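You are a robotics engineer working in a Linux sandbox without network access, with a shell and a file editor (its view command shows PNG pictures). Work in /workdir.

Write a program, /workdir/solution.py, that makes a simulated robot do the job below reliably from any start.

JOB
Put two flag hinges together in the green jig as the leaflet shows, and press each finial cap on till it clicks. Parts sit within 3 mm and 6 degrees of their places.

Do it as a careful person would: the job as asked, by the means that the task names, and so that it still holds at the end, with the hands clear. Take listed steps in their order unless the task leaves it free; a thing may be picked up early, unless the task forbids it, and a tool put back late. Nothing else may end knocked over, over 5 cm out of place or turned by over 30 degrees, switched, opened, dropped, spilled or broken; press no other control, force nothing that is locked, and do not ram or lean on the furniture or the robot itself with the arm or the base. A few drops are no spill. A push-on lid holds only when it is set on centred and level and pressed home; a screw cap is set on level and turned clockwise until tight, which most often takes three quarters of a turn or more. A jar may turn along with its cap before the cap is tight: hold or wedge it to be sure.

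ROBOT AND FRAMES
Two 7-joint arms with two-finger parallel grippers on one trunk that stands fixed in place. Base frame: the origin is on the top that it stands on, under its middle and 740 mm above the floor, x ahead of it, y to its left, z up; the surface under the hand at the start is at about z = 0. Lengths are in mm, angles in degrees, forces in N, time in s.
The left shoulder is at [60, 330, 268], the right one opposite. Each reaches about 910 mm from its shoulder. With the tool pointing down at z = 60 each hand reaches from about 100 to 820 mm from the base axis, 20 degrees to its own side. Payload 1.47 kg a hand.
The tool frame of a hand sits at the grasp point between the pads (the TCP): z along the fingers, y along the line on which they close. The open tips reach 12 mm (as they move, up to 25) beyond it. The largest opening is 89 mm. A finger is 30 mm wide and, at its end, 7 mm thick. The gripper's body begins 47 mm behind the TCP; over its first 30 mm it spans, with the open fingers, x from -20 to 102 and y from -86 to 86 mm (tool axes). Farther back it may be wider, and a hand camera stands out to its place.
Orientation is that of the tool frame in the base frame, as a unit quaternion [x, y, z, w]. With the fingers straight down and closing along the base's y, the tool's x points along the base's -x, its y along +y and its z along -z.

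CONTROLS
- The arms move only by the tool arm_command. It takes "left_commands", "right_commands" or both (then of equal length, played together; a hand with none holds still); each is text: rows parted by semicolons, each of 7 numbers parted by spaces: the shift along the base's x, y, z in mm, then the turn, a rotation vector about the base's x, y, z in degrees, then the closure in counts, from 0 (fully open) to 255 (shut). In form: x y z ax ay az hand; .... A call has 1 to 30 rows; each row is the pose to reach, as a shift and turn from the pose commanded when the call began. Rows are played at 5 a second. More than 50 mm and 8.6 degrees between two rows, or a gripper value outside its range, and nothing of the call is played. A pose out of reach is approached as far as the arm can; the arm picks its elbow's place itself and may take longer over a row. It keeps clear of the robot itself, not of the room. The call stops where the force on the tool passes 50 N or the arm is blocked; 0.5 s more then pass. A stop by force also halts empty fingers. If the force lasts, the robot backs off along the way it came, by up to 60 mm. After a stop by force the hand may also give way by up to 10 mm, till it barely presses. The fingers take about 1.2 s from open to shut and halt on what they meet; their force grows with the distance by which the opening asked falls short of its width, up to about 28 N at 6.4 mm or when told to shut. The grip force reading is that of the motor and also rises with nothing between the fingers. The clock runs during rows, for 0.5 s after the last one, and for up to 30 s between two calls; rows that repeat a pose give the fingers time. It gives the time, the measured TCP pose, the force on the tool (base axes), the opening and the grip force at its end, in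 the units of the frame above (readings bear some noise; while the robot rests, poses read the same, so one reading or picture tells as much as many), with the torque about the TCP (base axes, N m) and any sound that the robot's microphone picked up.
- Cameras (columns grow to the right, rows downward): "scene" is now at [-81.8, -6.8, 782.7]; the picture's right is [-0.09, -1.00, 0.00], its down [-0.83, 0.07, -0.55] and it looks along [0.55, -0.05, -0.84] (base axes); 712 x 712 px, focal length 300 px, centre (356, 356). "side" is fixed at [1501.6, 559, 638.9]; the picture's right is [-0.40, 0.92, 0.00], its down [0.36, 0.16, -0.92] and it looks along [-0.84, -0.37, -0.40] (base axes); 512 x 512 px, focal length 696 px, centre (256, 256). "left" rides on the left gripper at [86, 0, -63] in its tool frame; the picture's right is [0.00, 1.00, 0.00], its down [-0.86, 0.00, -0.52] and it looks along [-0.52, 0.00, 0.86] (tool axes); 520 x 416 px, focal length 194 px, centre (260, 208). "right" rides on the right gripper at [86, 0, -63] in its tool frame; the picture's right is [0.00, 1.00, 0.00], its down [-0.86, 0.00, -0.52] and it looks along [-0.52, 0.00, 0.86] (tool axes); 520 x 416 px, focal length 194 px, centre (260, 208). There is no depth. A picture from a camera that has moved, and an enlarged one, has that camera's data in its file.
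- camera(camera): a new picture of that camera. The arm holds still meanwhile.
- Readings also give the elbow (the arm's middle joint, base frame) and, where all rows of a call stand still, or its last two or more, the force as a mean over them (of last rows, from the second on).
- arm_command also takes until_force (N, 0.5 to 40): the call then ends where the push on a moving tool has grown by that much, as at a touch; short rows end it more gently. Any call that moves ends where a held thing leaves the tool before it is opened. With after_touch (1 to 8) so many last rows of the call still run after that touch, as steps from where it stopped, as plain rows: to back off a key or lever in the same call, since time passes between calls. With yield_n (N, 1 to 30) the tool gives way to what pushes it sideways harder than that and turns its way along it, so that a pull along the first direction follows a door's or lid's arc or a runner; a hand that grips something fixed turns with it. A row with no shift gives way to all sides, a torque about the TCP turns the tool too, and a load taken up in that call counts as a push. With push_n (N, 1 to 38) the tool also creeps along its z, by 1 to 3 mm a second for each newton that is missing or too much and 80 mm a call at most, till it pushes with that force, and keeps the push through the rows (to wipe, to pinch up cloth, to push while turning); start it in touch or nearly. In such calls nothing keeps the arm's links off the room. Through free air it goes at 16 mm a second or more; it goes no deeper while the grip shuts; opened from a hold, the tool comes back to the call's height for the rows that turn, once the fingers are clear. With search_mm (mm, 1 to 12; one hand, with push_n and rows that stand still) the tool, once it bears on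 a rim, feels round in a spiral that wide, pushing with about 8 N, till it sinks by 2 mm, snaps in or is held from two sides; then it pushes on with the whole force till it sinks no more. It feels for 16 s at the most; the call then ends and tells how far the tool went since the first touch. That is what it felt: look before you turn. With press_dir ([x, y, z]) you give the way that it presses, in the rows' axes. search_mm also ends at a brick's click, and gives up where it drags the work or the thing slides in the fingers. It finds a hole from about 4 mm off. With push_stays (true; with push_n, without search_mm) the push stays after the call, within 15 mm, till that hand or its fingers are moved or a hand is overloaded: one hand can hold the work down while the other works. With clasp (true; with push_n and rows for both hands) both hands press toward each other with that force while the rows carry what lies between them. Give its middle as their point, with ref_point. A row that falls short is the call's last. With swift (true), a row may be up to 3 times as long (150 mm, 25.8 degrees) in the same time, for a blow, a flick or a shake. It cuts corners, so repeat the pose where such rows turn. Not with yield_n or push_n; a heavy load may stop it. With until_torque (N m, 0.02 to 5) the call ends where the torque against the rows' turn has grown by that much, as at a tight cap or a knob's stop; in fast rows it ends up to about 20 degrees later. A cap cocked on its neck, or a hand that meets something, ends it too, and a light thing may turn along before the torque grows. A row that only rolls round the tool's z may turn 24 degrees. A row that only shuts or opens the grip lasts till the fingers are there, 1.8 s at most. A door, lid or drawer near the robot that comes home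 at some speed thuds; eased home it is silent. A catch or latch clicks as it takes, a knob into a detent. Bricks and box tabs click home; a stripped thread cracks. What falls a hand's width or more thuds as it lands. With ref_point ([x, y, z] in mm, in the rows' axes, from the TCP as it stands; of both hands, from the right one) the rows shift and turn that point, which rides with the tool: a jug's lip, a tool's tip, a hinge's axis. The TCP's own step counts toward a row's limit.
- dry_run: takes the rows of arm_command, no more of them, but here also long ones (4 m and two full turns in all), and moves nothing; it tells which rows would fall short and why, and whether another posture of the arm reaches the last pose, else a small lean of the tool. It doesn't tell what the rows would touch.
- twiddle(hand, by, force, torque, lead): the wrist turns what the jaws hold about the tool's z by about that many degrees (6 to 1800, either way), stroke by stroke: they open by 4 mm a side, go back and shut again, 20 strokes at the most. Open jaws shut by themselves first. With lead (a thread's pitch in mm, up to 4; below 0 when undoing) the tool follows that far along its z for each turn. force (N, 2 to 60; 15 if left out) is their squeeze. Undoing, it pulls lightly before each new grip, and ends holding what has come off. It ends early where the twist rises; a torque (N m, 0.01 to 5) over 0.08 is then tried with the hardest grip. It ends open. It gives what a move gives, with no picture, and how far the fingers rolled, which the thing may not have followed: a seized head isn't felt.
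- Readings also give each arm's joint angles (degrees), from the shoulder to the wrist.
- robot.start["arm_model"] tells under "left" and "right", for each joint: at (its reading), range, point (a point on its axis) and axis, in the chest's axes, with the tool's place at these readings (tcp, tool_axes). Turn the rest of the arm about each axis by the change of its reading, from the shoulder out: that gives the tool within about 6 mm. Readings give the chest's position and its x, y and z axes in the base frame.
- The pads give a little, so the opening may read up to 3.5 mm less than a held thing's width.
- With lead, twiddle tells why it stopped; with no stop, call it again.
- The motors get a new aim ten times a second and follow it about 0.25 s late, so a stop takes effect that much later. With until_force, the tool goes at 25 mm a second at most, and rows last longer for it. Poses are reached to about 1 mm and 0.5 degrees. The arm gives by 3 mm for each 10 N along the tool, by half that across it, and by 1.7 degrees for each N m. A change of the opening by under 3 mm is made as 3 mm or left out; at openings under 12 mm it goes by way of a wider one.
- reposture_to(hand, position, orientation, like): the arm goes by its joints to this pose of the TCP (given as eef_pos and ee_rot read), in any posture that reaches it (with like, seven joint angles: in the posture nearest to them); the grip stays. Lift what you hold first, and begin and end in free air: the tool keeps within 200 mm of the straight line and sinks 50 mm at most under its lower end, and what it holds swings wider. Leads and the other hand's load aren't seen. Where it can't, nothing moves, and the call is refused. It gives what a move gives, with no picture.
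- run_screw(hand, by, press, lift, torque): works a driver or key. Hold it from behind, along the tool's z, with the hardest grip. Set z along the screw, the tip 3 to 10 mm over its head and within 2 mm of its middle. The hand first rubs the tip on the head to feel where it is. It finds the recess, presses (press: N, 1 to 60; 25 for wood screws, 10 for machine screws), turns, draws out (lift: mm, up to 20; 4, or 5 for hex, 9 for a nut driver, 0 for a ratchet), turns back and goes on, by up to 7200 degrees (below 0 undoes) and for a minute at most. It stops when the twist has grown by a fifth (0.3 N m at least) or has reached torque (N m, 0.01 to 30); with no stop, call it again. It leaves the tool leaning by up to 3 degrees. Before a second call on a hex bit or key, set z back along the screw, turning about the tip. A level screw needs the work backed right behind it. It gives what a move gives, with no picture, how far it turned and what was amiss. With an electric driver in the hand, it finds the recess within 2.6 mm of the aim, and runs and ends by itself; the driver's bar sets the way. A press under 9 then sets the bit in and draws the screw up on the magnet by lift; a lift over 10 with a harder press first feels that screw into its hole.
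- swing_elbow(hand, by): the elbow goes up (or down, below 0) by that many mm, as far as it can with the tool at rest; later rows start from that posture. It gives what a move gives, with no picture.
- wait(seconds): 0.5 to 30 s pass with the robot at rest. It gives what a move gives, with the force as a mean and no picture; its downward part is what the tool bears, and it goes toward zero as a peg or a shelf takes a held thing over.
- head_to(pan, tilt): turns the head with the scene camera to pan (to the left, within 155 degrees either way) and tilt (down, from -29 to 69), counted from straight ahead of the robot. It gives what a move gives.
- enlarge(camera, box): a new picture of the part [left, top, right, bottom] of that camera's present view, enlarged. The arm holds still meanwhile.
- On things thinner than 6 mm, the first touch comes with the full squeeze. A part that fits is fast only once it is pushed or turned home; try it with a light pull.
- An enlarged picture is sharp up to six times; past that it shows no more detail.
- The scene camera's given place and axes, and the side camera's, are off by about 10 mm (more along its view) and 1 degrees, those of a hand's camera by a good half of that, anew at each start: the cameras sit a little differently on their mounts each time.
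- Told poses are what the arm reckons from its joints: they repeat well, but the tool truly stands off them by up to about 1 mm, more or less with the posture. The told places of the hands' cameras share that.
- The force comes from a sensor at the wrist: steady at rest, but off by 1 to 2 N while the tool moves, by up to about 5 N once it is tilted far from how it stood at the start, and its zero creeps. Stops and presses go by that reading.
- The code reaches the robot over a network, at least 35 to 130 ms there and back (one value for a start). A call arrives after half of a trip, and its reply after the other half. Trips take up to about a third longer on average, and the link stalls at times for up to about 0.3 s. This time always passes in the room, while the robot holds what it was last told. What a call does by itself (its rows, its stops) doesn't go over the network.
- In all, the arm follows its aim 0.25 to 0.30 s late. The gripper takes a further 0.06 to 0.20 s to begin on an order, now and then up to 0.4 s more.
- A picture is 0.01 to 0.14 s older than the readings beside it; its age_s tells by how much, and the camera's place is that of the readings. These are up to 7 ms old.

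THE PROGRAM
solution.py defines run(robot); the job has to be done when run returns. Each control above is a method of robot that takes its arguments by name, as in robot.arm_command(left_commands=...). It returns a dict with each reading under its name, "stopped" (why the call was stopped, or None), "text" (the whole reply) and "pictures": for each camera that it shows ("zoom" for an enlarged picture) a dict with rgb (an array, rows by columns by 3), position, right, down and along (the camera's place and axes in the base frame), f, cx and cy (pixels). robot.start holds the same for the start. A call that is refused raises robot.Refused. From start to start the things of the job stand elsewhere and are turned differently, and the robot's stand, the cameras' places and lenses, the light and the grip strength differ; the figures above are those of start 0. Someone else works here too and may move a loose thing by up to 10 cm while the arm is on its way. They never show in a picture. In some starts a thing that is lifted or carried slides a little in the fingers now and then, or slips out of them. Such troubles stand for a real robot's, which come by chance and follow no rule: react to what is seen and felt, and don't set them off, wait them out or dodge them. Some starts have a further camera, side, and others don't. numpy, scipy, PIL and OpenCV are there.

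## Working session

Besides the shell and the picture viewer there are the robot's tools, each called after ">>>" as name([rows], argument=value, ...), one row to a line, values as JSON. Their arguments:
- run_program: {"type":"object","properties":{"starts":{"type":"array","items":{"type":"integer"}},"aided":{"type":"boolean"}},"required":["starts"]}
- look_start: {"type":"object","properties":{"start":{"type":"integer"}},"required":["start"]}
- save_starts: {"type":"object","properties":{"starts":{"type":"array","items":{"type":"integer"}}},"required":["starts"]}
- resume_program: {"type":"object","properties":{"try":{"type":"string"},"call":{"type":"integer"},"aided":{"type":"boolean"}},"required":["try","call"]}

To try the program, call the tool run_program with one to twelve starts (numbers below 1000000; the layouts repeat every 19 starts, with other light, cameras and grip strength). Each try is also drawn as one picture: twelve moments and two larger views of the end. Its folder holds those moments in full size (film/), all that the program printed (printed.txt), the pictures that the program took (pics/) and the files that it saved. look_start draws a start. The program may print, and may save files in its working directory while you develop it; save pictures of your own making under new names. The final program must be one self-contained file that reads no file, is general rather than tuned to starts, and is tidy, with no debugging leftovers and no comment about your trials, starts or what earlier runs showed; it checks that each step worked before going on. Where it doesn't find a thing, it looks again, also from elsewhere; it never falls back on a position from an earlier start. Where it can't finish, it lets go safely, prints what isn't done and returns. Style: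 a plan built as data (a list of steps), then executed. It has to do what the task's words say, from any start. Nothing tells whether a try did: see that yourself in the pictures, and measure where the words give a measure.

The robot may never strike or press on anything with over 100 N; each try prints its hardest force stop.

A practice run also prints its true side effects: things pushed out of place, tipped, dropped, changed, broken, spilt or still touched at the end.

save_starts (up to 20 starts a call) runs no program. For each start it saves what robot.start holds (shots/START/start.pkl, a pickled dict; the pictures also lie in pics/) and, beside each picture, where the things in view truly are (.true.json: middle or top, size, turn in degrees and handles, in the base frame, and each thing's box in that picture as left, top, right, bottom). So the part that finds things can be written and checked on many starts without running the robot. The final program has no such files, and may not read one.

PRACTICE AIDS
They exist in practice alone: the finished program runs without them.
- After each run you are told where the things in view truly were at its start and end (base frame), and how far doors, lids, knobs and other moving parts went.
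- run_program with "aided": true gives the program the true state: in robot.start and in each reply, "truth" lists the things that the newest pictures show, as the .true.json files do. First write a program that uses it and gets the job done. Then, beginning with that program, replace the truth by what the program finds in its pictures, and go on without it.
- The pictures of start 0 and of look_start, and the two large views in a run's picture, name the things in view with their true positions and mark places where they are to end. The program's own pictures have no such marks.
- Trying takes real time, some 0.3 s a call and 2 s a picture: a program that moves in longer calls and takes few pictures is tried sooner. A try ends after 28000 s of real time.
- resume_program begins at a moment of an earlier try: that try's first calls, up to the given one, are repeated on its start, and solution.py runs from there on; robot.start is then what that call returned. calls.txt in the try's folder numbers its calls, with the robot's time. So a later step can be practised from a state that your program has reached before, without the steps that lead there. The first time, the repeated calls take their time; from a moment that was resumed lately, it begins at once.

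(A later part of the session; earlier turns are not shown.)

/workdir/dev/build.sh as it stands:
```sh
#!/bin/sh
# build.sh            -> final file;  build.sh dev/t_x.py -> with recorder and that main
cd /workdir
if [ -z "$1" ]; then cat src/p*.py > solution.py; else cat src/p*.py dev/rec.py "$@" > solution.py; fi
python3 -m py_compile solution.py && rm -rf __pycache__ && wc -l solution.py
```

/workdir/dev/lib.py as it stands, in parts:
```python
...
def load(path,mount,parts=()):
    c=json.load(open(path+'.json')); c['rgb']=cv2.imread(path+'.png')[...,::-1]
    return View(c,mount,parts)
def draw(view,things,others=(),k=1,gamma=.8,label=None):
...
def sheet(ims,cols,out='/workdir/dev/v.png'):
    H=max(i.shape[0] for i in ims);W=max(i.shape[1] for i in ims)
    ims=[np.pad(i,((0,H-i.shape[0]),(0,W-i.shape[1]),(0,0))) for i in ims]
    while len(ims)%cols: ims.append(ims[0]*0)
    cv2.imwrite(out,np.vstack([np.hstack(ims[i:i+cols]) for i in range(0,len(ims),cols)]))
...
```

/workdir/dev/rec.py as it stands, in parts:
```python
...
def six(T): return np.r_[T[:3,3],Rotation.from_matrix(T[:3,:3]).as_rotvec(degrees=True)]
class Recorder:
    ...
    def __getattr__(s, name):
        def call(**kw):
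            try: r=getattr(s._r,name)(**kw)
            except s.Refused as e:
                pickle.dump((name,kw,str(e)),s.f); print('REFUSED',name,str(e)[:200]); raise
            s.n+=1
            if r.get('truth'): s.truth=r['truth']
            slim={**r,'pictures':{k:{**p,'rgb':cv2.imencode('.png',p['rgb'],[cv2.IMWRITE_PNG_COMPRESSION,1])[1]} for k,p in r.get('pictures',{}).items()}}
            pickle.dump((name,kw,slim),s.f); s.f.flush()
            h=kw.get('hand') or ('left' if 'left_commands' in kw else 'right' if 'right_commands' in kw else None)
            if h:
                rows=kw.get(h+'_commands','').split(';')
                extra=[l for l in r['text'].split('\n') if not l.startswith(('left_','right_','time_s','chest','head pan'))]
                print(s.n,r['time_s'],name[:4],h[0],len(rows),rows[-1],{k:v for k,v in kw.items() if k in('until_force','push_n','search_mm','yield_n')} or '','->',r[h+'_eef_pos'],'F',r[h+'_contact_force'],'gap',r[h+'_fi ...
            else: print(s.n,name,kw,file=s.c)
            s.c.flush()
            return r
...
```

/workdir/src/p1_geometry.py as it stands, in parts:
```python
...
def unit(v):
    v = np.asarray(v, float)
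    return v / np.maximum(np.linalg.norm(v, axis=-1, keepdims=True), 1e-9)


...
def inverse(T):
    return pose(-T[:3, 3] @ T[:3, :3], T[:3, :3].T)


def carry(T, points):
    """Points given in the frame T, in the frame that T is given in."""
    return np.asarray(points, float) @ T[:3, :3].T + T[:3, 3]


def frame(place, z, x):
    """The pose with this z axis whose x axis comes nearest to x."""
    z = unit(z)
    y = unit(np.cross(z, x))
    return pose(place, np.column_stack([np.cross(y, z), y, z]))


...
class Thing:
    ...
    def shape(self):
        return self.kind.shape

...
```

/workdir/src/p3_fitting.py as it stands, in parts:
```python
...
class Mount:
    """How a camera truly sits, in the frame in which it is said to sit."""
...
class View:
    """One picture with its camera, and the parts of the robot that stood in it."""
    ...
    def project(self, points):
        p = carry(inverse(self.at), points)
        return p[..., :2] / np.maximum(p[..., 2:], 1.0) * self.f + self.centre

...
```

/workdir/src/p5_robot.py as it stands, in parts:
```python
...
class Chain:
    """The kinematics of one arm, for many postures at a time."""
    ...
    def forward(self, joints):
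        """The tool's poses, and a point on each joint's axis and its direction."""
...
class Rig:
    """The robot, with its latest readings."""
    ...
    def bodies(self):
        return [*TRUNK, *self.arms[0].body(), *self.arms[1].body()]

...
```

```bash
cd /workdir && d=$(ls -d runs/* | tail -1); cat $d/out.txt; head -30 $d/cmds.txt | cut -c1-200
```

```text
jig [ 278.39 -261.49    0.      0.      0.     93.4 ] 11665.897359613762
19 [ 185.27 -717.81    0.  ] right [ 132.5 -663.5  395.9] [-81.  -30.5   0.  119.3   4.6  84.7 -36.3] cpu 0.3
22 [ 424.85 -703.59    0.  ] right [ 349.5 -703.   395.5] [-54.   -3.8  -1.4  94.9   6.3  84.6 -55.8] cpu 0.2
25 [ 171.93 -493.21    0.  ] right [  95.2 -492.6  395.8] [-83.8 -58.1  -2.6 131.5   5.9 105.6 -83.4] cpu 0.2
28 [ 411.51 -478.98    0.  ] right [ 356.5 -533.6  395.2] [-37.5 -22.6  -2.  112.2   7.5  89.4 -84.4] cpu 0.2
31 [ 158.6 -268.6    0. ] right [ 159.  -345.2  396.3] [ -24.5  -66.1   -1.3  132.1    7.   117.2 -111.7] cpu 0.2
34 [ 398.17 -254.38    0.  ] right [ 398.9 -330.8  395.6] [ -5.1 -24.8  -0.7 113.5   7.8  92.3 -95.3] cpu 0.2
37 [145.26 -44.     0.  ] right [198.9 -98.3 395.3] [ 52.2 -39.2  -0.2 123.6   7.6  94.8 -82.3] cpu 0.3
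40 [384.84 -29.77   0.  ] right [ 384.1 -106.   395.9] [ 30.5 -18.7   0.  109.5   6.9  85.1 -59.9] cpu 0.2
43 [131.92 180.61   0.  ] right [255.1 103.9 377.7] [ 48.7   1.4   7.3  92.3  19.1  89.5 -33.6] cpu 0.3
46 [371.5  194.83   0.  ] right [370.7 118.9 395.3] [ 47.6   9.6   6.5  79.5   3.5  84.3 -36.1] cpu 0.2
wall 42 cpu 3
1 1.2 arm_ l 3  0.00 0.00 56.40 0.00 0.00 0.00 0  -> [461.6, -24.8, 399.5] F [-0.2, 0.1, -0.1] gap 88.8 0.0   ["left joints allow a turn about the tool's z of: [40.0, -320.0]"]
2 2.8 arm_ r 5  0.00 0.00 116.90 0.00 0.00 0.00 0  -> [68.3, -730.7, 399.7] F [-0.1, -0.2, -0.2] gap 88.8 0.1   ["right joints allow a turn about the tool's z of: [80.0, -270.0]"]
3 5.0 repo l 1   -> [407.2, 561.5, 423.7] F [-0.3, -0.1, -0.3] gap 88.8 0.0 dq 1  
4 7.3 repo l 1   -> [-40.6, 609.8, 400.2] F [0.5, 0.0, 0.0] gap 88.8 0.1 dq 3  
5 9.8 repo r 1   -> [-40.0, -610.0, 399.6] F [0.2, 0.1, -0.1] gap 88.8 0.1 dq 4  
6 camera {'camera': 'scene'}
7 11.7 arm_ l 1 0.00 0.00 0.00 0.00 0.00 0.00 192  -> [-40.1, 610.2, 400.2] F [0.0, 0.1, 0.2] gap 21.6 0.1   ["left joints allow a turn about the tool's z of: [260.0, -200.0]"]
8 enlarge {'camera': 'left', 'box': [148, 214, 318, 350]}
9 enlarge {'camera': 'left', 'box': [200, 214, 370, 350]}
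10 13.7 arm_ l 1 0.00 0.00 0.00 0.00 0.00 0.00 0  -> [-40.1, 610.2, 400.1] F [0.3, 0.0, 0.1] gap 88.8 0.0   ["left joints allow a turn about the tool's z of: [260.0, -200.0]"]
11 enlarge {'camera': 'left', 'box': [64, 229, 254, 381]}
12 enlarge {'camera': 'left', 'box': [264, 229, 454, 381]}
13 15.6 arm_ r 1 0.00 0.00 0.00 0.00 0.00 0.00 192  -> [-39.9, -610.3, 399.6] F [0.1, -0.1, 0.1] gap 22.0 0.1   ["right joints allow a turn about the tool's z of: [200.0, -260.0]"]
14 enlarge {'camera': 'right', 'box': [147, 211, 317, 347]}
15 enlarge {'camera': 'right', 'box': [200, 211, 370, 347]}
16 17.6 arm_ r 1 0.00 0.00 0.00 0.00 0.00 0.00 0  -> [-39.9, -610.3, 399.5] F [0.2, 0.0, 0.1] gap 88.8 0.0   ["right joints allow a turn about the tool's z of: [200.0, -260.0]"]
17 enlarge {'camera': 'right', 'box': [63, 226, 253, 378]}
18 enlarge {'camera': 'right', 'box': [263, 226, 454, 378]}
19 19.5 repo r 1   -> [132.5, -663.5, 395.9] F [0.3, 0.0, -0.1] gap 88.8 0.1 dq 0  
20 camera {'camera': 'right'}
21 enlarge {'camera': 'right', 'box': [159, 44, 360, 205]}
22 21.2 repo r 1   -> [349.5, -703.0, 395.5] F [0.1, 0.0, 0.1] gap 88.8 0.0 dq 2  
23 camera {'camera': 'right'}
24 enlarge {'camera': 'right', 'box': [159, 43, 361, 204]}
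25 23.4 repo r 1   -> [95.2, -492.6, 395.8] F [0.1, -0.1, -0.1] gap 88.8 0.0 dq 5  
26 camera {'camera': 'right'}
27 enlarge {'camera': 'right', 'box': [158, 43, 360, 205]}
28 26.2 repo r 1   -> [356.5, -533.6, 395.2] F [0.1, -0.1, 0.1] gap 88.8 0.1 dq 2  
29 camera {'camera': 'right'}
30 enlarge {'camera': 'right', 'box': [158, 44, 360, 205]}
```

>>> run_program(starts=[38,41,43,46,48,49,50,51,53,55], aided=true)

```text
start 38: the program ran to its end; ended at 53 s after 54 calls; force stops 0; side effects: none; picture: runs/009_start38/film.png
truly, at the start (base frame, mm): headed hinge pin middle [283.0, 168.0, 60.0], turned -165.0 degrees; flag leaf middle [656.0, 60.0, 27.0], turned -14.0 degrees; flag leaf middle [769.0, -13.0, 32.0], turned -130.0 degrees; red thrust ring middle [512.0, -117.0, 11.0], turned 130.0 degrees; brass washer middle [185.0, 143.0, 28.0], turned -165.0 degrees; headed hinge pin middle [235.0, 156.0, 60.0], turned -165.0 degrees; flag leaf middle [682.0, -26.0, 32.0], turned 124.0 degrees; flag leaf middle [524.0, -72.0, 20.0], turned 121.0 degrees; red thrust ring middle [387.0, -71.0, 4.0], turned 33.0 degrees; brass washer middle [138.0, 130.0, 28.0], turned -165.0 degrees; black finial cap middle [257.0, -93.0, 9.0], turned -39.0 degrees; black finial cap middle [377.0, 122.0, 9.0], turned 154.0 degrees; flag hinge pair leaflet middle [587.0, -265.0, 133.0], turned -169.0 degrees; wooden pin board middle [222.0, 116.0, 17.0], turned -165.0 degrees
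truly, at the end (base frame, mm): headed hinge pin middle [283.0, 168.0, 60.0], turned -165.0 degrees; flag leaf middle [656.0, 60.0, 27.0], turned -14.0 degrees; flag leaf middle [769.0, -13.0, 32.0], turned -130.0 degrees; red thrust ring middle [512.0, -117.0, 11.0], turned 130.0 degrees; brass washer middle [185.0, 143.0, 28.0], turned -165.0 degrees; headed hinge pin middle [235.0, 156.0, 60.0], turned -165.0 degrees; flag leaf middle [682.0, -26.0, 32.0], turned 124.0 degrees; flag leaf middle [524.0, -72.0, 20.0], turned 121.0 degrees; red thrust ring middle [387.0, -71.0, 4.0], turned 33.0 degrees; brass washer middle [138.0, 130.0, 28.0], turned -165.0 degrees; black finial cap middle [257.0, -93.0, 9.0], turned -39.0 degrees; black finial cap middle [377.0, 122.0, 9.0], turned 154.0 degrees; wooden pin board middle [222.0, 116.0, 17.0], turned -165.0 degrees

start 41: the program ran to its end; ended at 58 s after 54 calls; force stops 0; side effects: none; picture: runs/009_start41/film.png
truly, at the start (base frame, mm): headed hinge pin middle [177.0, 170.0, 60.0], turned -140.0 degrees; flag leaf middle [651.0, 549.0, 20.0], turned 124.0 degrees; flag leaf middle [566.0, 410.0, 20.0], turned 47.0 degrees; red thrust ring middle [8.0, 152.0, 4.0], turned -172.0 degrees; brass washer middle [99.0, 104.0, 28.0], turned -140.0 degrees; headed hinge pin middle [139.0, 138.0, 60.0], turned -140.0 degrees; flag leaf middle [355.0, 414.0, 20.0], turned 151.0 degrees; flag leaf middle [374.0, 223.0, 20.0], turned 173.0 degrees; red thrust ring middle [90.0, -61.0, 4.0], turned -157.0 degrees; brass washer middle [63.0, 73.0, 28.0], turned -140.0 degrees; black finial cap middle [219.0, 180.0, 16.0], turned -119.0 degrees; black finial cap middle [240.0, 303.0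, 9.0], turned -108.0 degrees; flag hinge pair leaflet middle [595.0, 170.0, 133.0], turned -142.0 degrees; wooden leaf board middle [534.0, 498.0, 13.0], turned -135.0 degrees; wooden pin board middle [145.0, 97.0, 17.0], turned -140.0 degrees
truly, at the end (base frame, mm): headed hinge pin middle [177.0, 170.0, 60.0], turned -140.0 degrees; flag leaf middle [651.0, 549.0, 20.0], turned 124.0 degrees; flag leaf middle [566.0, 410.0, 20.0], turned 47.0 degrees; red thrust ring middle [8.0, 152.0, 4.0], turned -172.0 degrees; brass washer middle [99.0, 104.0, 28.0], turned -140.0 degrees; headed hinge pin middle [139.0, 138.0, 60.0], turned -140.0 degrees; flag leaf middle [355.0, 414.0, 20.0], turned 151.0 degrees; flag leaf middle [374.0, 223.0, 20.0], turned 173.0 degrees; red thrust ring middle [90.0, -61.0, 4.0], turned -157.0 degrees; brass washer middle [63.0, 73.0, 28.0], turned -140.0 degrees; black finial cap middle [219.0, 180.0, 16.0], turned -119.0 degrees; black finial cap middle [240.0, 303.0, 9.0], turned -108.0 degrees; wooden leaf board middle [534.0, 498.0, 13.0], turned -135.0 degrees

start 43: the program ran to its end; ended at 50 s after 49 calls; force stops 0; side effects: none; picture: runs/009_start43/film.png
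truly, at the start (base frame, mm): headed hinge pin middle [472.0, -490.0, 60.0], turned -52.0 degrees; flag leaf middle [-55.0, -105.0, 20.0], turned -73.0 degrees; flag leaf middle [334.0, -175.0, 6.0], turned -20.0 degrees; red thrust ring middle [269.0, -322.0, 4.0], turned 17.0 degrees; brass washer middle [535.0, -571.0, 28.0], turned -52.0 degrees; headed hinge pin middle [503.0, -530.0, 60.0], turned -52.0 degrees; flag leaf middle [100.0, 5.0, 27.0], turned -105.0 degrees; flag leaf middle [62.0, -134.0, 32.0], turned -9.0 degrees; red thrust ring middle [427.0, -574.0, 4.0], turned 39.0 degrees; brass washer middle [565.0, -608.0, 28.0], turned -52.0 degrees; black finial cap middle [489.0, -299.0, 9.0], turned -7.0 degrees; black finial cap middle [484.0, -426.0, 9.0], turned 102.0 degrees; flag hinge pair leaflet middle [459.0, -63.0, 133.0], turned -48.0 degrees; wooden pin board middle [544.0, -525.0, 17.0], turned -52.0 degrees
truly, at the end (base frame, mm): headed hinge pin middle [472.0, -490.0, 60.0], turned -52.0 degrees; flag leaf middle [-55.0, -105.0, 20.0], turned -73.0 degrees; flag leaf middle [334.0, -175.0, 6.0], turned -20.0 degrees; red thrust ring middle [269.0, -322.0, 4.0], turned 17.0 degrees; brass washer middle [535.0, -571.0, 28.0], turned -52.0 degrees; headed hinge pin middle [503.0, -530.0, 60.0], turned -52.0 degrees; flag leaf middle [100.0, 5.0, 27.0], turned -105.0 degrees; flag leaf middle [62.0, -134.0, 32.0], turned -9.0 degrees; red thrust ring middle [427.0, -574.0, 4.0], turned 39.0 degrees; brass washer middle [565.0, -608.0, 28.0], turned -52.0 degrees; black finial cap middle [489.0, -299.0, 9.0], turned -7.0 degrees; black finial cap middle [484.0, -426.0, 9.0], turned 102.0 degrees; wooden leaf board middle [103.0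, -132.0, 13.0], turned -46.0 degrees

start 46: the program ran to its end; ended at 55 s after 52 calls; force stops 0; side effects: none; picture: runs/009_start46/film.png
truly, at the start (base frame, mm): headed hinge pin middle [269.0, 48.0, 60.0], turned 179.0 degrees; flag leaf middle [565.0, 102.0, 20.0], turned 73.0 degrees; flag leaf middle [658.0, 135.0, 6.0], turned -133.0 degrees; red thrust ring middle [549.0, -101.0, 4.0], turned -173.0 degrees; brass washer middle [167.0, 50.0, 28.0], turned 179.0 degrees; headed hinge pin middle [219.0, 49.0, 60.0], turned 179.0 degrees; flag leaf middle [828.0, -90.0, 20.0], turned -52.0 degrees; flag leaf middle [616.0, -62.0, 20.0], turned 173.0 degrees; red thrust ring middle [183.0, 138.0, 4.0], turned -2.0 degrees; brass washer middle [119.0, 51.0, 28.0], turned 179.0 degrees; black finial cap middle [335.0, -89.0, 9.0], turned -2.0 degrees; black finial cap middle [171.0, -28.0, 25.0], turned -158.0 degrees; flag hinge pair leaflet middle [623.0, -249.0, 133.0], turned -178.0 degrees; wooden pin board middle [196.0, 14.0, 17.0], turned 179.0 degrees
truly, at the end (base frame, mm): headed hinge pin middle [269.0, 48.0, 60.0], turned 179.0 degrees; flag leaf middle [565.0, 102.0, 20.0], turned 73.0 degrees; flag leaf middle [658.0, 135.0, 6.0], turned -133.0 degrees; red thrust ring middle [549.0, -101.0, 4.0], turned -173.0 degrees; brass washer middle [167.0, 50.0, 28.0], turned 179.0 degrees; headed hinge pin middle [219.0, 49.0, 60.0], turned 179.0 degrees; flag leaf middle [828.0, -90.0, 20.0], turned -52.0 degrees; flag leaf middle [616.0, -62.0, 20.0], turned 173.0 degrees; red thrust ring middle [183.0, 138.0, 4.0], turned -2.0 degrees; brass washer middle [119.0, 51.0, 28.0], turned 179.0 degrees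; black finial cap middle [335.0, -89.0, 9.0], turned -2.0 degrees; black finial cap middle [171.0, -28.0, 25.0], turned -158.0 degrees; wooden pin board middle [196.0, 14.0, 17.0], turned 179.0 degrees

start 48: the program ran to its end; ended at 54 s after 52 calls; force stops 0; side effects: none; picture: runs/009_start48/film.png
truly, at the start (base frame, mm): headed hinge pin middle [115.0, 89.0, 60.0], turned -69.0 degrees; flag leaf middle [370.0, 556.0, 20.0], turned 94.0 degrees; flag leaf middle [280.0, 731.0, 20.0], turned 109.0 degrees; red thrust ring middle [363.0, 201.0, 4.0], turned -30.0 degrees; brass washer middle [151.0, -7.0, 28.0], turned -69.0 degrees; headed hinge pin middle [133.0, 42.0, 60.0], turned -69.0 degrees; flag leaf middle [37.0, 516.0, 20.0], turned -45.0 degrees; flag leaf middle [381.0, 316.0, 20.0], turned -145.0 degrees; red thrust ring middle [230.0, 260.0, 4.0], turned -30.0 degrees; brass washer middle [168.0, -52.0, 28.0], turned -69.0 degrees; black finial cap middle [393.0, -48.0, 9.0], turned -100.0 degrees; black finial cap middle [69.0, 68.0, 9.0], turned -77.0 degrees; flag hinge pair leaflet middle [554.0, 298.0, 133.0], turned -96.0 degrees; wooden leaf board middle [148.0, 531.0, 13.0], turned -108.0 degrees; wooden pin board middle [173.0, 34.0, 17.0], turned -69.0 degrees
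truly, at the end (base frame, mm): headed hinge pin middle [115.0, 89.0, 60.0], turned -69.0 degrees; flag leaf middle [370.0, 556.0, 20.0], turned 94.0 degrees; flag leaf middle [280.0, 731.0, 20.0], turned 109.0 degrees; red thrust ring middle [363.0, 201.0, 4.0], turned -30.0 degrees; brass washer middle [151.0, -7.0, 28.0], turned -69.0 degrees; headed hinge pin middle [133.0, 42.0, 60.0], turned -69.0 degrees; flag leaf middle [37.0, 516.0, 20.0], turned -45.0 degrees; flag leaf middle [381.0, 316.0, 20.0], turned -145.0 degrees; red thrust ring middle [230.0, 260.0, 4.0], turned -30.0 degrees; brass washer middle [168.0, -52.0, 28.0], turned -69.0 degrees; black finial cap middle [393.0, -48.0, 9.0], turned -100.0 degrees; black finial cap middle [69.0, 68.0, 9.0], turned -77.0 degrees; wooden leaf board middle [148.0, 531.0, 13.0], turned -108.0 degrees; yellow stripper plate middle [0.0, -775.0, 4.0], turned -90.0 degrees

start 49: the program ran to its end; ended at 53 s after 50 calls; force stops 0; side effects: none; picture: runs/009_start49/film.png
truly, at the start (base frame, mm): headed hinge pin middle [458.0, -472.0, 60.0], turned -45.0 degrees; flag leaf middle [166.0, -197.0, 31.0], turned 35.0 degrees; flag leaf middle [61.0, -168.0, 20.0], turned -42.0 degrees; red thrust ring middle [276.0, -373.0, 4.0], turned 107.0 degrees; brass washer middle [530.0, -544.0, 28.0], turned -45.0 degrees; headed hinge pin middle [494.0, -508.0, 60.0], turned -45.0 degrees; flag leaf middle [301.0, -167.0, 6.0], turned -139.0 degrees; flag leaf middle [140.0, 37.0, 20.0], turned -13.0 degrees; red thrust ring middle [584.0, -385.0, 4.0], turned -154.0 degrees; brass washer middle [564.0, -578.0, 28.0], turned -45.0 degrees; black finial cap middle [479.0,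 -590.0, 9.0], turned -72.0 degrees; black finial cap middle [467.0, -558.0, 9.0], turned -132.0 degrees; wooden pin board middle [534.0, -499.0, 17.0], turned -45.0 degrees; wooden leaf board middle [184.0, -84.0, 13.0], turned -57.0 degrees; flag hinge pair leaflet middle [566.0, -170.0, 133.0], turned -46.0 degrees
truly, at the end (base frame, mm): headed hinge pin middle [458.0, -472.0, 60.0], turned -45.0 degrees; flag leaf middle [166.0, -197.0, 31.0], turned 35.0 degrees; flag leaf middle [61.0, -168.0, 20.0], turned -42.0 degrees; red thrust ring middle [276.0, -373.0, 4.0], turned 107.0 degrees; brass washer middle [530.0, -544.0, 28.0], turned -45.0 degrees; headed hinge pin middle [494.0, -508.0, 60.0], turned -45.0 degrees; flag leaf middle [301.0, -167.0, 6.0], turned -139.0 degrees; flag leaf middle [140.0, 37.0, 20.0], turned -13.0 degrees; red thrust ring middle [584.0, -385.0, 4.0], turned -154.0 degrees; brass washer middle [564.0, -578.0, 28.0], turned -45.0 degrees; black finial cap middle [479.0, -590.0, 9.0], turned -72.0 degrees; black finial cap middle [467.0, -558.0, 9.0], turned -132.0 degrees; wooden leaf board middle [184.0, -84.0, 13.0], turned -57.0 degrees

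start 50: the program ran to its end; ended at 54 s after 52 calls; force stops 0; side effects: none; picture: runs/009_start50/film.png
truly, at the start (base frame, mm): headed hinge pin middle [153.0, 194.0, 60.0], turned -130.0 degrees; flag leaf middle [480.0, 607.0, 20.0], turned -94.0 degrees; flag leaf middle [491.0, 477.0, 32.0], turned -143.0 degrees; red thrust ring middle [282.0, 423.0, 4.0], turned -70.0 degrees; brass washer middle [88.0, 115.0, 28.0], turned -130.0 degrees; headed hinge pin middle [121.0, 155.0, 60.0], turned -130.0 degrees; flag leaf middle [601.0, 612.0, 20.0], turned 114.0 degrees; flag leaf middle [638.0, 432.0, 20.0], turned -143.0 degrees; red thrust ring middle [67.0, 157.0, 11.0], turned -5.0 degrees; brass washer middle [57.0, 78.0, 28.0], turned -130.0 degrees; black finial cap middle [417.0, 207.0, 9.0], turned 166.0 degrees; black finial cap middle [181.0, -48.0, 9.0], turned -20.0 degrees; flag hinge pair leaflet middle [567.0, 145.0, 133.0], turned -129.0 degrees; wooden leaf board middle [515.0, 504.0, 13.0], turned -129.0 degrees
truly, at the end (base frame, mm): headed hinge pin middle [153.0, 194.0, 60.0], turned -130.0 degrees; flag leaf middle [480.0, 607.0, 20.0], turned -94.0 degrees; flag leaf middle [491.0, 477.0, 32.0], turned -143.0 degrees; red thrust ring middle [282.0, 423.0, 4.0], turned -70.0 degrees; brass washer middle [88.0, 115.0, 28.0], turned -130.0 degrees; headed hinge pin middle [121.0, 155.0, 60.0], turned -130.0 degrees; flag leaf middle [601.0, 612.0, 20.0], turned 114.0 degrees; flag leaf middle [638.0, 432.0, 20.0], turned -143.0 degrees; red thrust ring middle [67.0, 157.0, 11.0], turned -5.0 degrees; brass washer middle [57.0, 78.0, 28.0], turned -130.0 degrees; black finial cap middle [417.0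, 207.0, 9.0], turned 166.0 degrees; black finial cap middle [181.0, -48.0, 9.0], turned -20.0 degrees; wooden leaf board middle [515.0, 504.0, 13.0], turned -129.0 degrees

start 51: the program ran to its end; ended at 59 s after 52 calls; force stops 0; side effects: none; picture: runs/009_start51/film.png
truly, at the start (base frame, mm): headed hinge pin middle [103.0, 29.0, 60.0], turned -89.0 degrees; flag leaf middle [350.0, 496.0, 20.0], turned 3.0 degrees; flag leaf middle [308.0, 656.0, 20.0], turned -23.0 degrees; red thrust ring middle [318.0, -64.0, 4.0], turned 167.0 degrees; brass washer middle [105.0, -73.0, 28.0], turned -89.0 degrees; headed hinge pin middle [104.0, -21.0, 60.0], turned -89.0 degrees; flag leaf middle [131.0, 564.0, 32.0], turned -116.0 degrees; flag leaf middle [338.0, 438.0, 20.0], turned -77.0 degrees; red thrust ring middle [223.0, 181.0, 21.0], turned 40.0 degrees; brass washer middle [106.0, -121.0, 28.0], turned -89.0 degrees; black finial cap middle [105.0, 154.0, 9.0], turned 66.0 degrees; black finial cap middle [340.0, -150.0, 9.0], turned 7.0 degrees; flag hinge pair leaflet middle [506.0, 265.0, 133.0], turned -91.0 degrees; wooden leaf board middle [102.0, 515.0, 13.0], turned -106.0 degrees; wooden pin board middle [139.0, -42.0, 17.0], turned -89.0 degrees
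truly, at the end (base frame, mm): headed hinge pin middle [103.0, 29.0, 60.0], turned -89.0 degrees; flag leaf middle [350.0, 496.0, 20.0], turned 3.0 degrees; flag leaf middle [308.0, 656.0, 20.0], turned -23.0 degrees; red thrust ring middle [318.0, -64.0, 4.0], turned 167.0 degrees; brass washer middle [105.0, -73.0, 28.0], turned -89.0 degrees; headed hinge pin middle [104.0, -21.0, 60.0], turned -89.0 degrees; flag leaf middle [131.0, 564.0, 32.0], turned -116.0 degrees; flag leaf middle [338.0, 438.0, 20.0], turned -77.0 degrees; red thrust ring middle [223.0, 181.0, 21.0], turned 40.0 degrees; brass washer middle [106.0, -121.0, 28.0], turned -89.0 degrees; black finial cap middle [105.0, 154.0, 9.0], turned 66.0 degrees; black finial cap middle [340.0, -150.0, 9.0], turned 7.0 degrees; wooden leaf board middle [102.0, 515.0, 13.0], turned -106.0 degrees; guide pillar middle [170.0, -810.0, 60.0], turned -90.0 degrees

start 53: the program ran to its end; ended at 51 s after 52 calls; force stops 0; side effects: none; picture: runs/009_start53/film.png
truly, at the start (base frame, mm): headed hinge pin middle [214.0, 142.0, 60.0], turned -124.0 degrees; flag leaf middle [724.0, 460.0, 20.0], turned -80.0 degrees; flag leaf middle [337.0, 457.0, 6.0], turned -55.0 degrees; red thrust ring middle [231.0, 59.0, 20.0], turned 58.0 degrees; brass washer middle [157.0, 57.0, 28.0], turned -124.0 degrees; headed hinge pin middle [186.0, 100.0, 60.0], turned -124.0 degrees; flag leaf middle [439.0, 601.0, 26.0], turned 110.0 degrees; flag leaf middle [545.0, 275.0, 20.0], turned 49.0 degrees; red thrust ring middle [201.0, 25.0, 20.0], turned 54.0 degrees; brass washer middle [130.0, 17.0, 28.0], turned -124.0 degrees; black finial cap middle [141.0, -80.0, 9.0],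 turned 9.0 degrees; black finial cap middle [75.0, 141.0, 9.0], turned 162.0 degrees; flag hinge pair leaflet middle [591.0, 76.0, 133.0], turned -146.0 degrees; wooden leaf board middle [458.0, 498.0, 13.0], turned -161.0 degrees; wooden pin board middle [203.0, 62.0, 17.0], turned -124.0 degrees
truly, at the end (base frame, mm): headed hinge pin middle [214.0, 142.0, 60.0], turned -124.0 degrees; flag leaf middle [724.0, 460.0, 20.0], turned -80.0 degrees; flag leaf middle [337.0, 457.0, 6.0], turned -55.0 degrees; red thrust ring middle [231.0, 59.0, 20.0], turned 58.0 degrees; brass washer middle [157.0, 57.0, 28.0], turned -124.0 degrees; headed hinge pin middle [186.0, 100.0, 60.0], turned -124.0 degrees; flag leaf middle [439.0, 601.0, 26.0], turned 110.0 degrees; flag leaf middle [545.0, 275.0, 20.0], turned 49.0 degrees; red thrust ring middle [201.0, 25.0, 20.0], turned 54.0 degrees; brass washer middle [130.0, 17.0, 28.0], turned -124.0 degrees; black finial cap middle [141.0, -80.0, 9.0], turned 9.0 degrees; black finial cap middle [75.0, 141.0, 9.0], turned 162.0 degrees; wooden leaf board middle [458.0, 498.0, 13.0], turned -161.0 degrees

start 55: the program ran to its end; ended at 55 s after 54 calls; force stops 0; side effects: none; picture: runs/009_start55/film.png
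truly, at the start (base frame, mm): headed hinge pin middle [609.0, 359.0, 60.0], turned 36.0 degrees; flag leaf middle [114.0, 72.0, 20.0], turned 145.0 degrees; flag leaf middle [92.0, -58.0, 20.0], turned 45.0 degrees; red thrust ring middle [788.0, 347.0, 4.0], turned -65.0 degrees; brass washer middle [691.0, 418.0, 28.0], turned 36.0 degrees; headed hinge pin middle [649.0, 388.0, 60.0], turned 36.0 degrees; flag leaf middle [256.0, -140.0, 20.0], turned 22.0 degrees; flag leaf middle [213.0, 108.0, 6.0], turned -129.0 degrees; red thrust ring middle [517.0, 337.0, 4.0], turned -99.0 degrees; brass washer middle [730.0, 447.0, 28.0], turned 36.0 degrees; black finial cap middle [638.0, 263.0, 9.0], turned 23.0 degrees; black finial cap middle [493.0, 482.0, 9.0], turned 83.0 degrees; flag hinge pair leaflet middle [331.0, 472.0, 133.0], turned 52.0 degrees; wooden leaf board middle [251.0, 14.0, 13.0], turned 48.0 degrees
truly, at the end (base frame, mm): headed hinge pin middle [609.0, 359.0, 60.0], turned 36.0 degrees; flag leaf middle [114.0, 72.0, 20.0], turned 145.0 degrees; flag leaf middle [92.0, -58.0, 20.0], turned 45.0 degrees; red thrust ring middle [788.0, 347.0, 4.0], turned -65.0 degrees; brass washer middle [691.0, 418.0, 28.0], turned 36.0 degrees; headed hinge pin middle [649.0, 388.0, 60.0], turned 36.0 degrees; flag leaf middle [256.0, -140.0, 20.0], turned 22.0 degrees; flag leaf middle [213.0, 108.0, 6.0], turned -129.0 degrees; red thrust ring middle [517.0, 337.0, 4.0], turned -99.0 degrees; brass washer middle [730.0, 447.0, 28.0], turned 36.0 degrees; black finial cap middle [638.0, 263.0, 9.0], turned 23.0 degrees; black finial cap middle [493.0, 482.0, 9.0], turned 83.0 degrees; flag hinge pair leaflet middle [336.0, 516.0, 133.0], turned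 45.0 degrees; wooden pin board middle [646.0, 429.0, 17.0], turned 36.0 degrees
```

```bash
cd /workdir
for d in runs/009*; do echo $d $(grep -c cpu $d/out.txt) $(grep -v cpu $d/out.txt | cut -c1-150); done
```

```text
runs/009_start38 11 jig [465.03 8.78 0. 0. 0. 179.25] 11886.45090830772
runs/009_start41 11 jig [ 287.18 252.52 0. -0. -0. -136.66] 11839.169127847665
runs/009_start43 11 jig [ 310.12 -264.65 0. 0. 0. 139. ] 9723.879035234628
runs/009_start46 11 jig [460.9 21.41 0. 0. 0. 179.26] 12446.475213028705
runs/009_start48 11 jig [281.45 269.48 0. 0. 0. 88.4 ] 9841.793096712743
runs/009_start49 11 jig [ 295.19 -280.58 0. 0. 0. 137.32] 12153.047396843816
runs/009_start50 11 jig [ 328.27 279.43 0. -0. -0. -136.31] 11546.148341955413
runs/009_start51 11 jig [231.29 240.93 0. 0. 0. 89.25] 14967.952703075489
runs/009_start53 11 jig [343.01 260.58 0. 0. 0. 46.29] 11656.183672615352
runs/009_start55 11 jig [410.89 180.28 0. 0. 0. 45.51] 12859.654170123062
```

```bash
cd /workdir && sed -i "s/('left_','right_','time_s'/('left','right','time_s'/" dev/rec.py && cat >> dev/lib.py <<'E'
def records(d):
    f=open(d+'/rec.pkl','rb'); start=pickle.load(f); R=[]
    while True:
        try: R.append(pickle.load(f))
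        except EOFError: return start,R
def unslim(r): return {**r,'pictures':{k:{**p,'rgb':cv2.imdecode(p['rgb'],1)} for k,p in r.get('pictures',{}).items()}}
class Fake:
    class Refused(Exception): pass
    def __init__(s,start): s.start=start
def views_of(d,want=None):
    "rig and {call number: View (with .arm,.tool,.gap,.truth,.joints)}"
    start,R=records(d); rig=Rig(Fake(start)); V={}; n=0
    for name,kw,r in R:
        if isinstance(r,str): continue
        n+=1
        if name in('camera','enlarge'):
            if want is not None and n not in want: continue
            arm={a.side:a for a in rig.arms}.get(kw['camera'])
            v=View(list(unslim(r)['pictures'].values())[0],arm.mount if arm else Mount(),rig.bodies() if arm else ())
            v.arm=arm; v.truth=r.get('truth'); v.n=n; v.whole=name=='camera'
            if arm: v.tool=arm.at; v.gap=arm.gap; v.joints=arm.joints
            V[n]=v
        else: rig.readings.update(r)
    return rig,V
def rundir(s): return sorted(glob.glob(f'/workdir/runs/*_start{s}'))[-1]
E
grep -v "enlarge\|camera" runs/009_start55/cmds.txt | cut -c1-110; python3 - <<'E'
exec(open('/workdir/dev/lib.py').read())
rig,V=views_of(rundir(55)); print(rig.robot.start['left_eef_pos'],rig.robot.start['left_joint angles'],rig.robot.start['left_elbow'])
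for n,v in V.items():
    if v.whole or n<12: print(n,[(t['centre'],t['yaw']) for t in v.truth if 'hinge pair' in t['name']], six(inverse(v.tool)@v.told) if v.arm else '')
E
```

```text
1 0.8 arm_ l 1 0.00 0.00 21.90 0.00 0.00 0.00 0  -> [388.9, 345.3, 399.7] F [-0.4, 0.1, -0.3] gap 88.8 0.1   [
2 2.2 arm_ r 4  0.00 0.00 75.60 0.00 0.00 0.00 0  -> [462.1, 26.9, 399.1] F [-0.1, 0.0, -0.2] gap 88.8 0.0   [
3 4.2 repo l 1   -> [278.2, 516.7, 435.9] F [0.0, -0.2, 0.3] gap 88.8 0.1 dq 1  
4 6.2 repo l 1   -> [135.3, 595.3, 434.0] F [-0.2, -0.1, 0.4] gap 88.8 0.0 dq 1  
5 8.2 repo l 1   -> [-40.6, 610.2, 400.0] F [-0.2, 0.0, 0.1] gap 88.8 0.1 dq 4  ['the left upper arm leant on 
6 10.4 repo r 1   -> [407.4, -561.6, 424.8] F [0.1, -0.1, 0.0] gap 88.8 0.1 dq 2  
7 12.7 repo r 1   -> [-40.3, -609.9, 400.1] F [-0.3, 0.1, 0.5] gap 88.8 0.1 dq 4  
9 14.6 arm_ l 1 0.00 0.00 0.00 0.00 0.00 0.00 192  -> [-39.9, 610.1, 400.3] F [0.0, 0.1, 0.3] gap 22.6 0.2   [
12 16.5 arm_ l 1 0.00 0.00 0.00 0.00 0.00 0.00 0  -> [-39.9, 610.1, 400.2] F [-0.3, 0.0, 0.1] gap 88.8 0.0   [
15 18.5 arm_ r 1 0.00 0.00 0.00 0.00 0.00 0.00 192  -> [-40.2, -609.9, 400.0] F [-0.3, 0.1, 0.6] gap 21.8 0.1 
18 20.4 arm_ r 1 0.00 0.00 0.00 0.00 0.00 0.00 0  -> [-40.2, -609.9, 399.8] F [-0.3, 0.2, 0.5] gap 88.8 0.0   
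21 22.7 repo r 1   -> [187.9, -491.3, 407.6] F [-0.6, 0.4, 0.7] gap 88.8 0.1 dq 2  
22 24.5 repo r 1   -> [181.0, -300.4, 395.6] F [-0.1, 0.3, -0.1] gap 88.8 0.1 dq 1  
25 27.1 repo r 1   -> [338.3, -142.0, 395.2] F [-0.1, 0.1, 0.0] gap 88.8 0.2 dq 0  
28 30.0 repo r 1   -> [86.9, -56.4, 395.4] F [-0.3, -0.1, -0.3] gap 88.8 0.1 dq 1  
31 32.9 repo r 1   -> [496.1, 20.7, 395.3] F [-0.2, 0.4, 0.0] gap 88.8 0.0 dq 0  
34 35.5 repo r 1   -> [222.3, 50.4, 395.8] F [-0.2, -0.1, -0.2] gap 88.8 0.1 dq 0  
37 37.6 repo r 1   -> [597.3, 76.9, 356.2] F [-0.1, 0.3, 0.3] gap 88.8 0.0 dq 1  
40 39.4 repo r 1   -> [325.3, 188.8, 396.3] F [-0.2, 0.3, 0.6] gap 88.8 0.1 dq 3  
43 42.2 repo r 1   -> [667.6, 191.4, 300.9] F [-0.3, 0.4, 0.0] gap 88.8 0.1 dq 2  
46 44.7 repo r 1   -> [425.9, 245.1, 355.3] F [-0.1, 0.5, 0.0] gap 88.8 0.2 dq 2  
49 46.9 repo r 1   -> [622.3, -307.3, 394.1] F [-0.2, 0.2, 0.4] gap 88.8 0.0 dq 1  
50 49.5 repo r 1   -> [319.5, -674.7, 410.4] F [0.0, 0.0, -0.1] gap 88.8 0.0 dq 0  
51 52.1 repo r 1   -> [-39.8, -610.9, 400.0] F [-0.5, 0.0, 0.1] gap 88.8 0.0 dq 4  
52 55.1 repo l 1   -> [562.8, 585.8, 396.4] F [0.0, -0.2, 0.1] gap 88.8 0.0 dq 0  
[389.1, 345.7, 378.1] [80.7, -55.4, -44.4, 115.0, -37.1, 107.1, -140.8] [60.9, 552.8, 465.2]
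8 [] 
10 [] [ 85.82  -0.41 -62.04 -24.3  -24.38  87.64]
11 [] [ 85.85  -0.51 -62.04 -24.3  -24.38  87.64]
23 [] [ 86.25  -0.46 -63.09 -24.19 -24.47  87.67]
26 [] [ 86.47  -0.72 -63.25 -24.31 -24.43  87.58]
29 [] [ 86.71   0.23 -63.07 -24.39 -24.29  87.6 ]
32 [] [ 86.66  -0.48 -63.12 -24.29 -24.49  87.54]
35 [] [ 86.7   -0.41 -62.98 -24.29 -24.41  87.49]
38 [] [ 86.51  -0.95 -63.13 -24.33 -24.45  87.54]
41 [] [ 86.57  -0.49 -63.12 -24.27 -24.53  87.55]
44 [] [ 86.42  -0.65 -63.18 -24.3  -24.51  87.56]
47 [([336.0, 516.0, 133.0], 45.0)] [ 86.63  -0.62 -63.02 -24.35 -24.49  87.65]
53 [([336.0, 516.0, 133.0], 45.0)] [ 86.2    0.5  -62.33 -24.54 -24.48  87.53]
```

```bash
cd /workdir && grep -h "leant\|bump\|brush" runs/009*/cmds.txt | cut -c80-400; ls runs/009_start55/film; python3 - <<'E'
exec(open('/workdir/dev/lib.py').read())
st,R=records(rundir(55))
for n,k,r in R[:5]: print(r['left_joint angles'],r['left_elbow'])
fs=sorted(glob.glob(rundir(55)+'/film/*'))
sheet([cv2.resize(st['pictures'][c]['rgb'][...,::-1],(600,600)) for c in('scene','side')],2)
E
```

```text
 ['the left upper arm leant on something, up to 11 N']
00_0s.png
01_6s.png
02_13s.png
03_13s.png
04_18s.png
05_24s.png
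06_30s.png
07_36s.png
08_42s.png
09_50s.png
10_55s.png
11_55s.png
[81.4, -53.2, -43.5, 110.8, -35.8, 109.2, -141.6] [64.0, 545.0, 474.0]
[81.4, -53.2, -43.5, 110.8, -35.7, 109.3, -141.6] [64.0, 545.0, 474.0]
[17.2, -46.1, -28.8, 113.4, -23.6, 104.1, -94.6] [-104.0, 407.0, 504.0]
[-44.6, -39.9, -15.2, 115.9, -12.4, 99.5, -46.0] [-55.8, 235.1, 525.1]
[-105.9, -32.5, -2.5, 118.1, -1.2, 94.6, 1.9] [89.1, 221.0, 543.0]
```

View /workdir/dev/v.png

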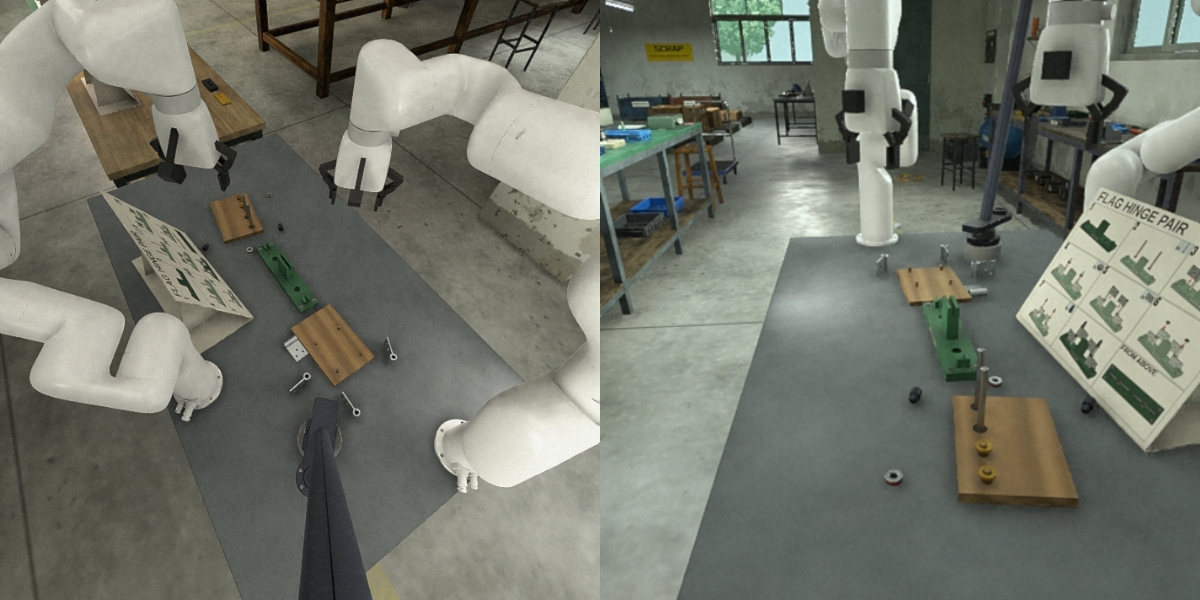

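```bash
cd /workdir; cat > dev/links.py <<'E'
exec(open('/workdir/dev/lib.py').read())
def links(c,joints):
    tool,p,ax=c.forward(joints)
    up=unit(p[:,2]-p[:,1]); fore=ax[:,4]*np.sign(((p[:,3]-p[:,4])*ax[:,4]).sum(1,keepdims=True)); back=-tool[:,:3,2]; fl=tool[:,:3,3]+150*back
    m=c.axes[0,2]
    s2,s4,s6=ax[:,1]*m,-ax[:,3]*m,ax[:,5]*m
    return eval(open('/workdir/dev/links.txt').read())
def drawrods(im,v,rods,k):
    for a,b,r in rods:
        m=np.zeros(im.shape[:2],np.uint8)
        for t in np.linspace(0,1,12):
            P=a[0]+(b[0]-a[0])*t; d=unit(P-v.eye); F=frame(P,d,(.3,.5,.1)); an=np.linspace(0,6.3,30); q=v.project(carry(F,np.c_[np.cos(an),np.sin(an),0*an]*r))
            if np.abs(q).max()<3000: cv2.fillConvexPoly(m,(q*k).astype(np.int32),1)
        cv2.drawContours(im,cv2.findContours(m,cv2.RETR_EXTERNAL,cv2.CHAIN_APPROX_NONE)[0],-1,(0,0,255),1)
ims=[]
for s,cam in eval(sys.argv[1]):
    st=pickle.load(open(f'/workdir/shots/{s}/start.pkl','rb')); v=View(st['pictures'][cam],Mount()); k=800/v.size[0]
    im=draw(v,[],k=k,gamma=1.3)
    for h in('left','right'):
        c=Chain(st,h); drawrods(im,v,links(c,np.array([st[h+'_joint angles']])),k)
    ims.append(im[:620])
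for h in('left','right'): print(Chain(st,h).forward(np.array([[0,0,0,90,0,90,0.]]))[2][0][[1,3,5]])
sheet(ims,2)
E
cat > dev/links.txt <<'E'
[(p[:,1]-20*s2,p[:,1]+70*s2,48),(p[:,1]+70*s2,p[:,1]+70*s2+120*up,45),(p[:,1]+70*s2+120*up,p[:,1]+170*up,46),(p[:,1]+170*up,p[:,1]+250*up,46),(p[:,3]-15*s4,p[:,3]+65*s4,45),(p[:,3]+65*s4,p[:,4]+230*fore+30*s4,42),(p[:,4]+230*fore,p[:,4]+60*fore,42),(p[:,5]-35*s6,p[:,5]+35*s6,40),(fl+20*back,fl+90*back,40)]
E
python3 dev/links.py "[(17,'scene'),(0,'side'),(8,'side'),(5,'scene')]"
```

```text
[[ 0.  1.  0.]
 [ 0.  1.  0.]
 [ 0.  1. -0.]]
[[ 0.  1.  0.]
 [-0.  1.  0.]
 [ 0.  1.  0.]]
```

View /workdir/dev/v.png

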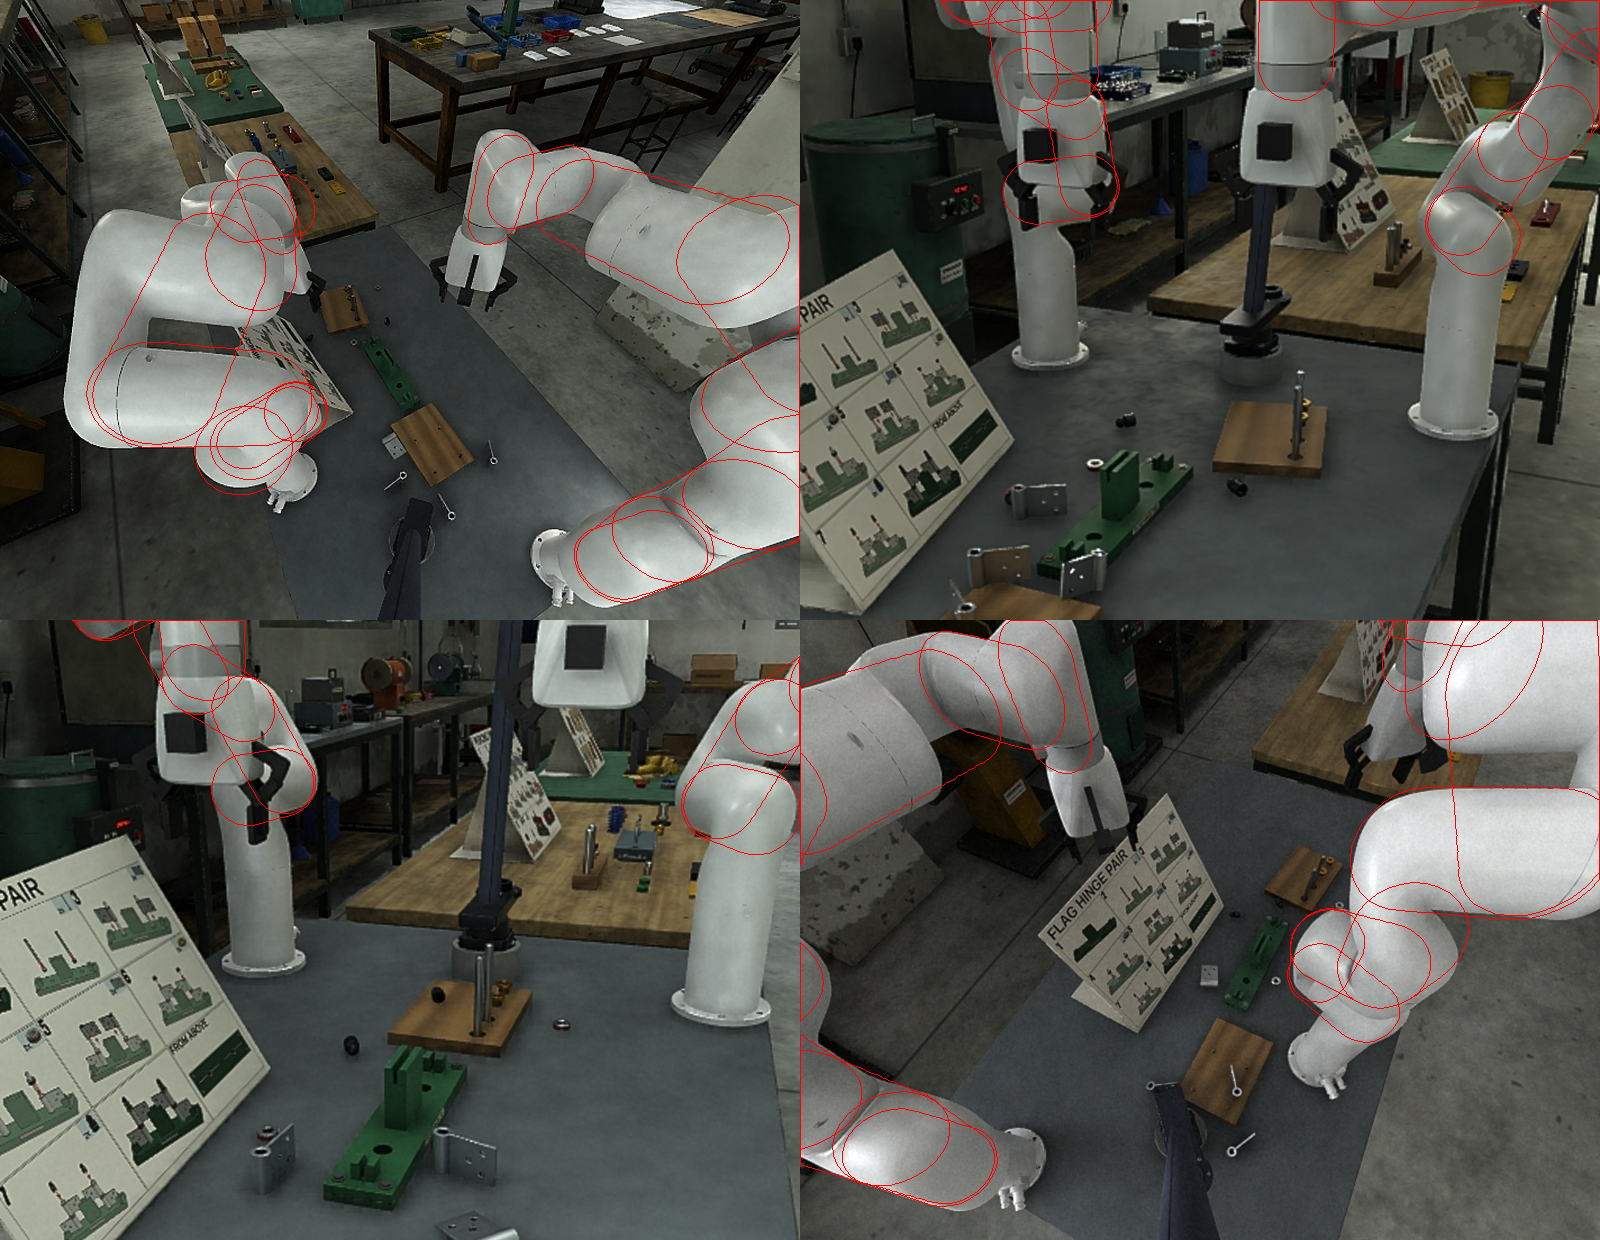

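```bash
cd /workdir && cat > dev/links.txt <<'E'
(lambda c:[(a,b,r) for (a,r),(b,_) in zip(c,c[1:])])([(p[:,1]-15*s2,50),(p[:,1]+70*s2,48),(p[:,1]+70*s2+120*up,48),(p[:,1]+160*up,50),(p[:,1]+270*up,50),(p[:,3]-15*s4,48),(p[:,3]+75*s4,46),(p[:,4]+260*fore+70*s4,46),(p[:,4]+235*fore,48),(p[:,4]+110*fore,44),(p[:,4]+65*fore+45*s6,40),(p[:,5]+45*s6,42),(p[:,5]-35*s6,42),(fl+105*back,44),(fl+20*back,0)])
E
python3 dev/links.py "[(17,'scene'),(24,'scene')]"
```

```text
[[-0.  1.  0.]
 [-0.  1.  0.]
 [-0.  1. -0.]]
[[ 0.  1.  0.]
 [ 0.  1. -0.]
 [-0.  1.  0.]]
```

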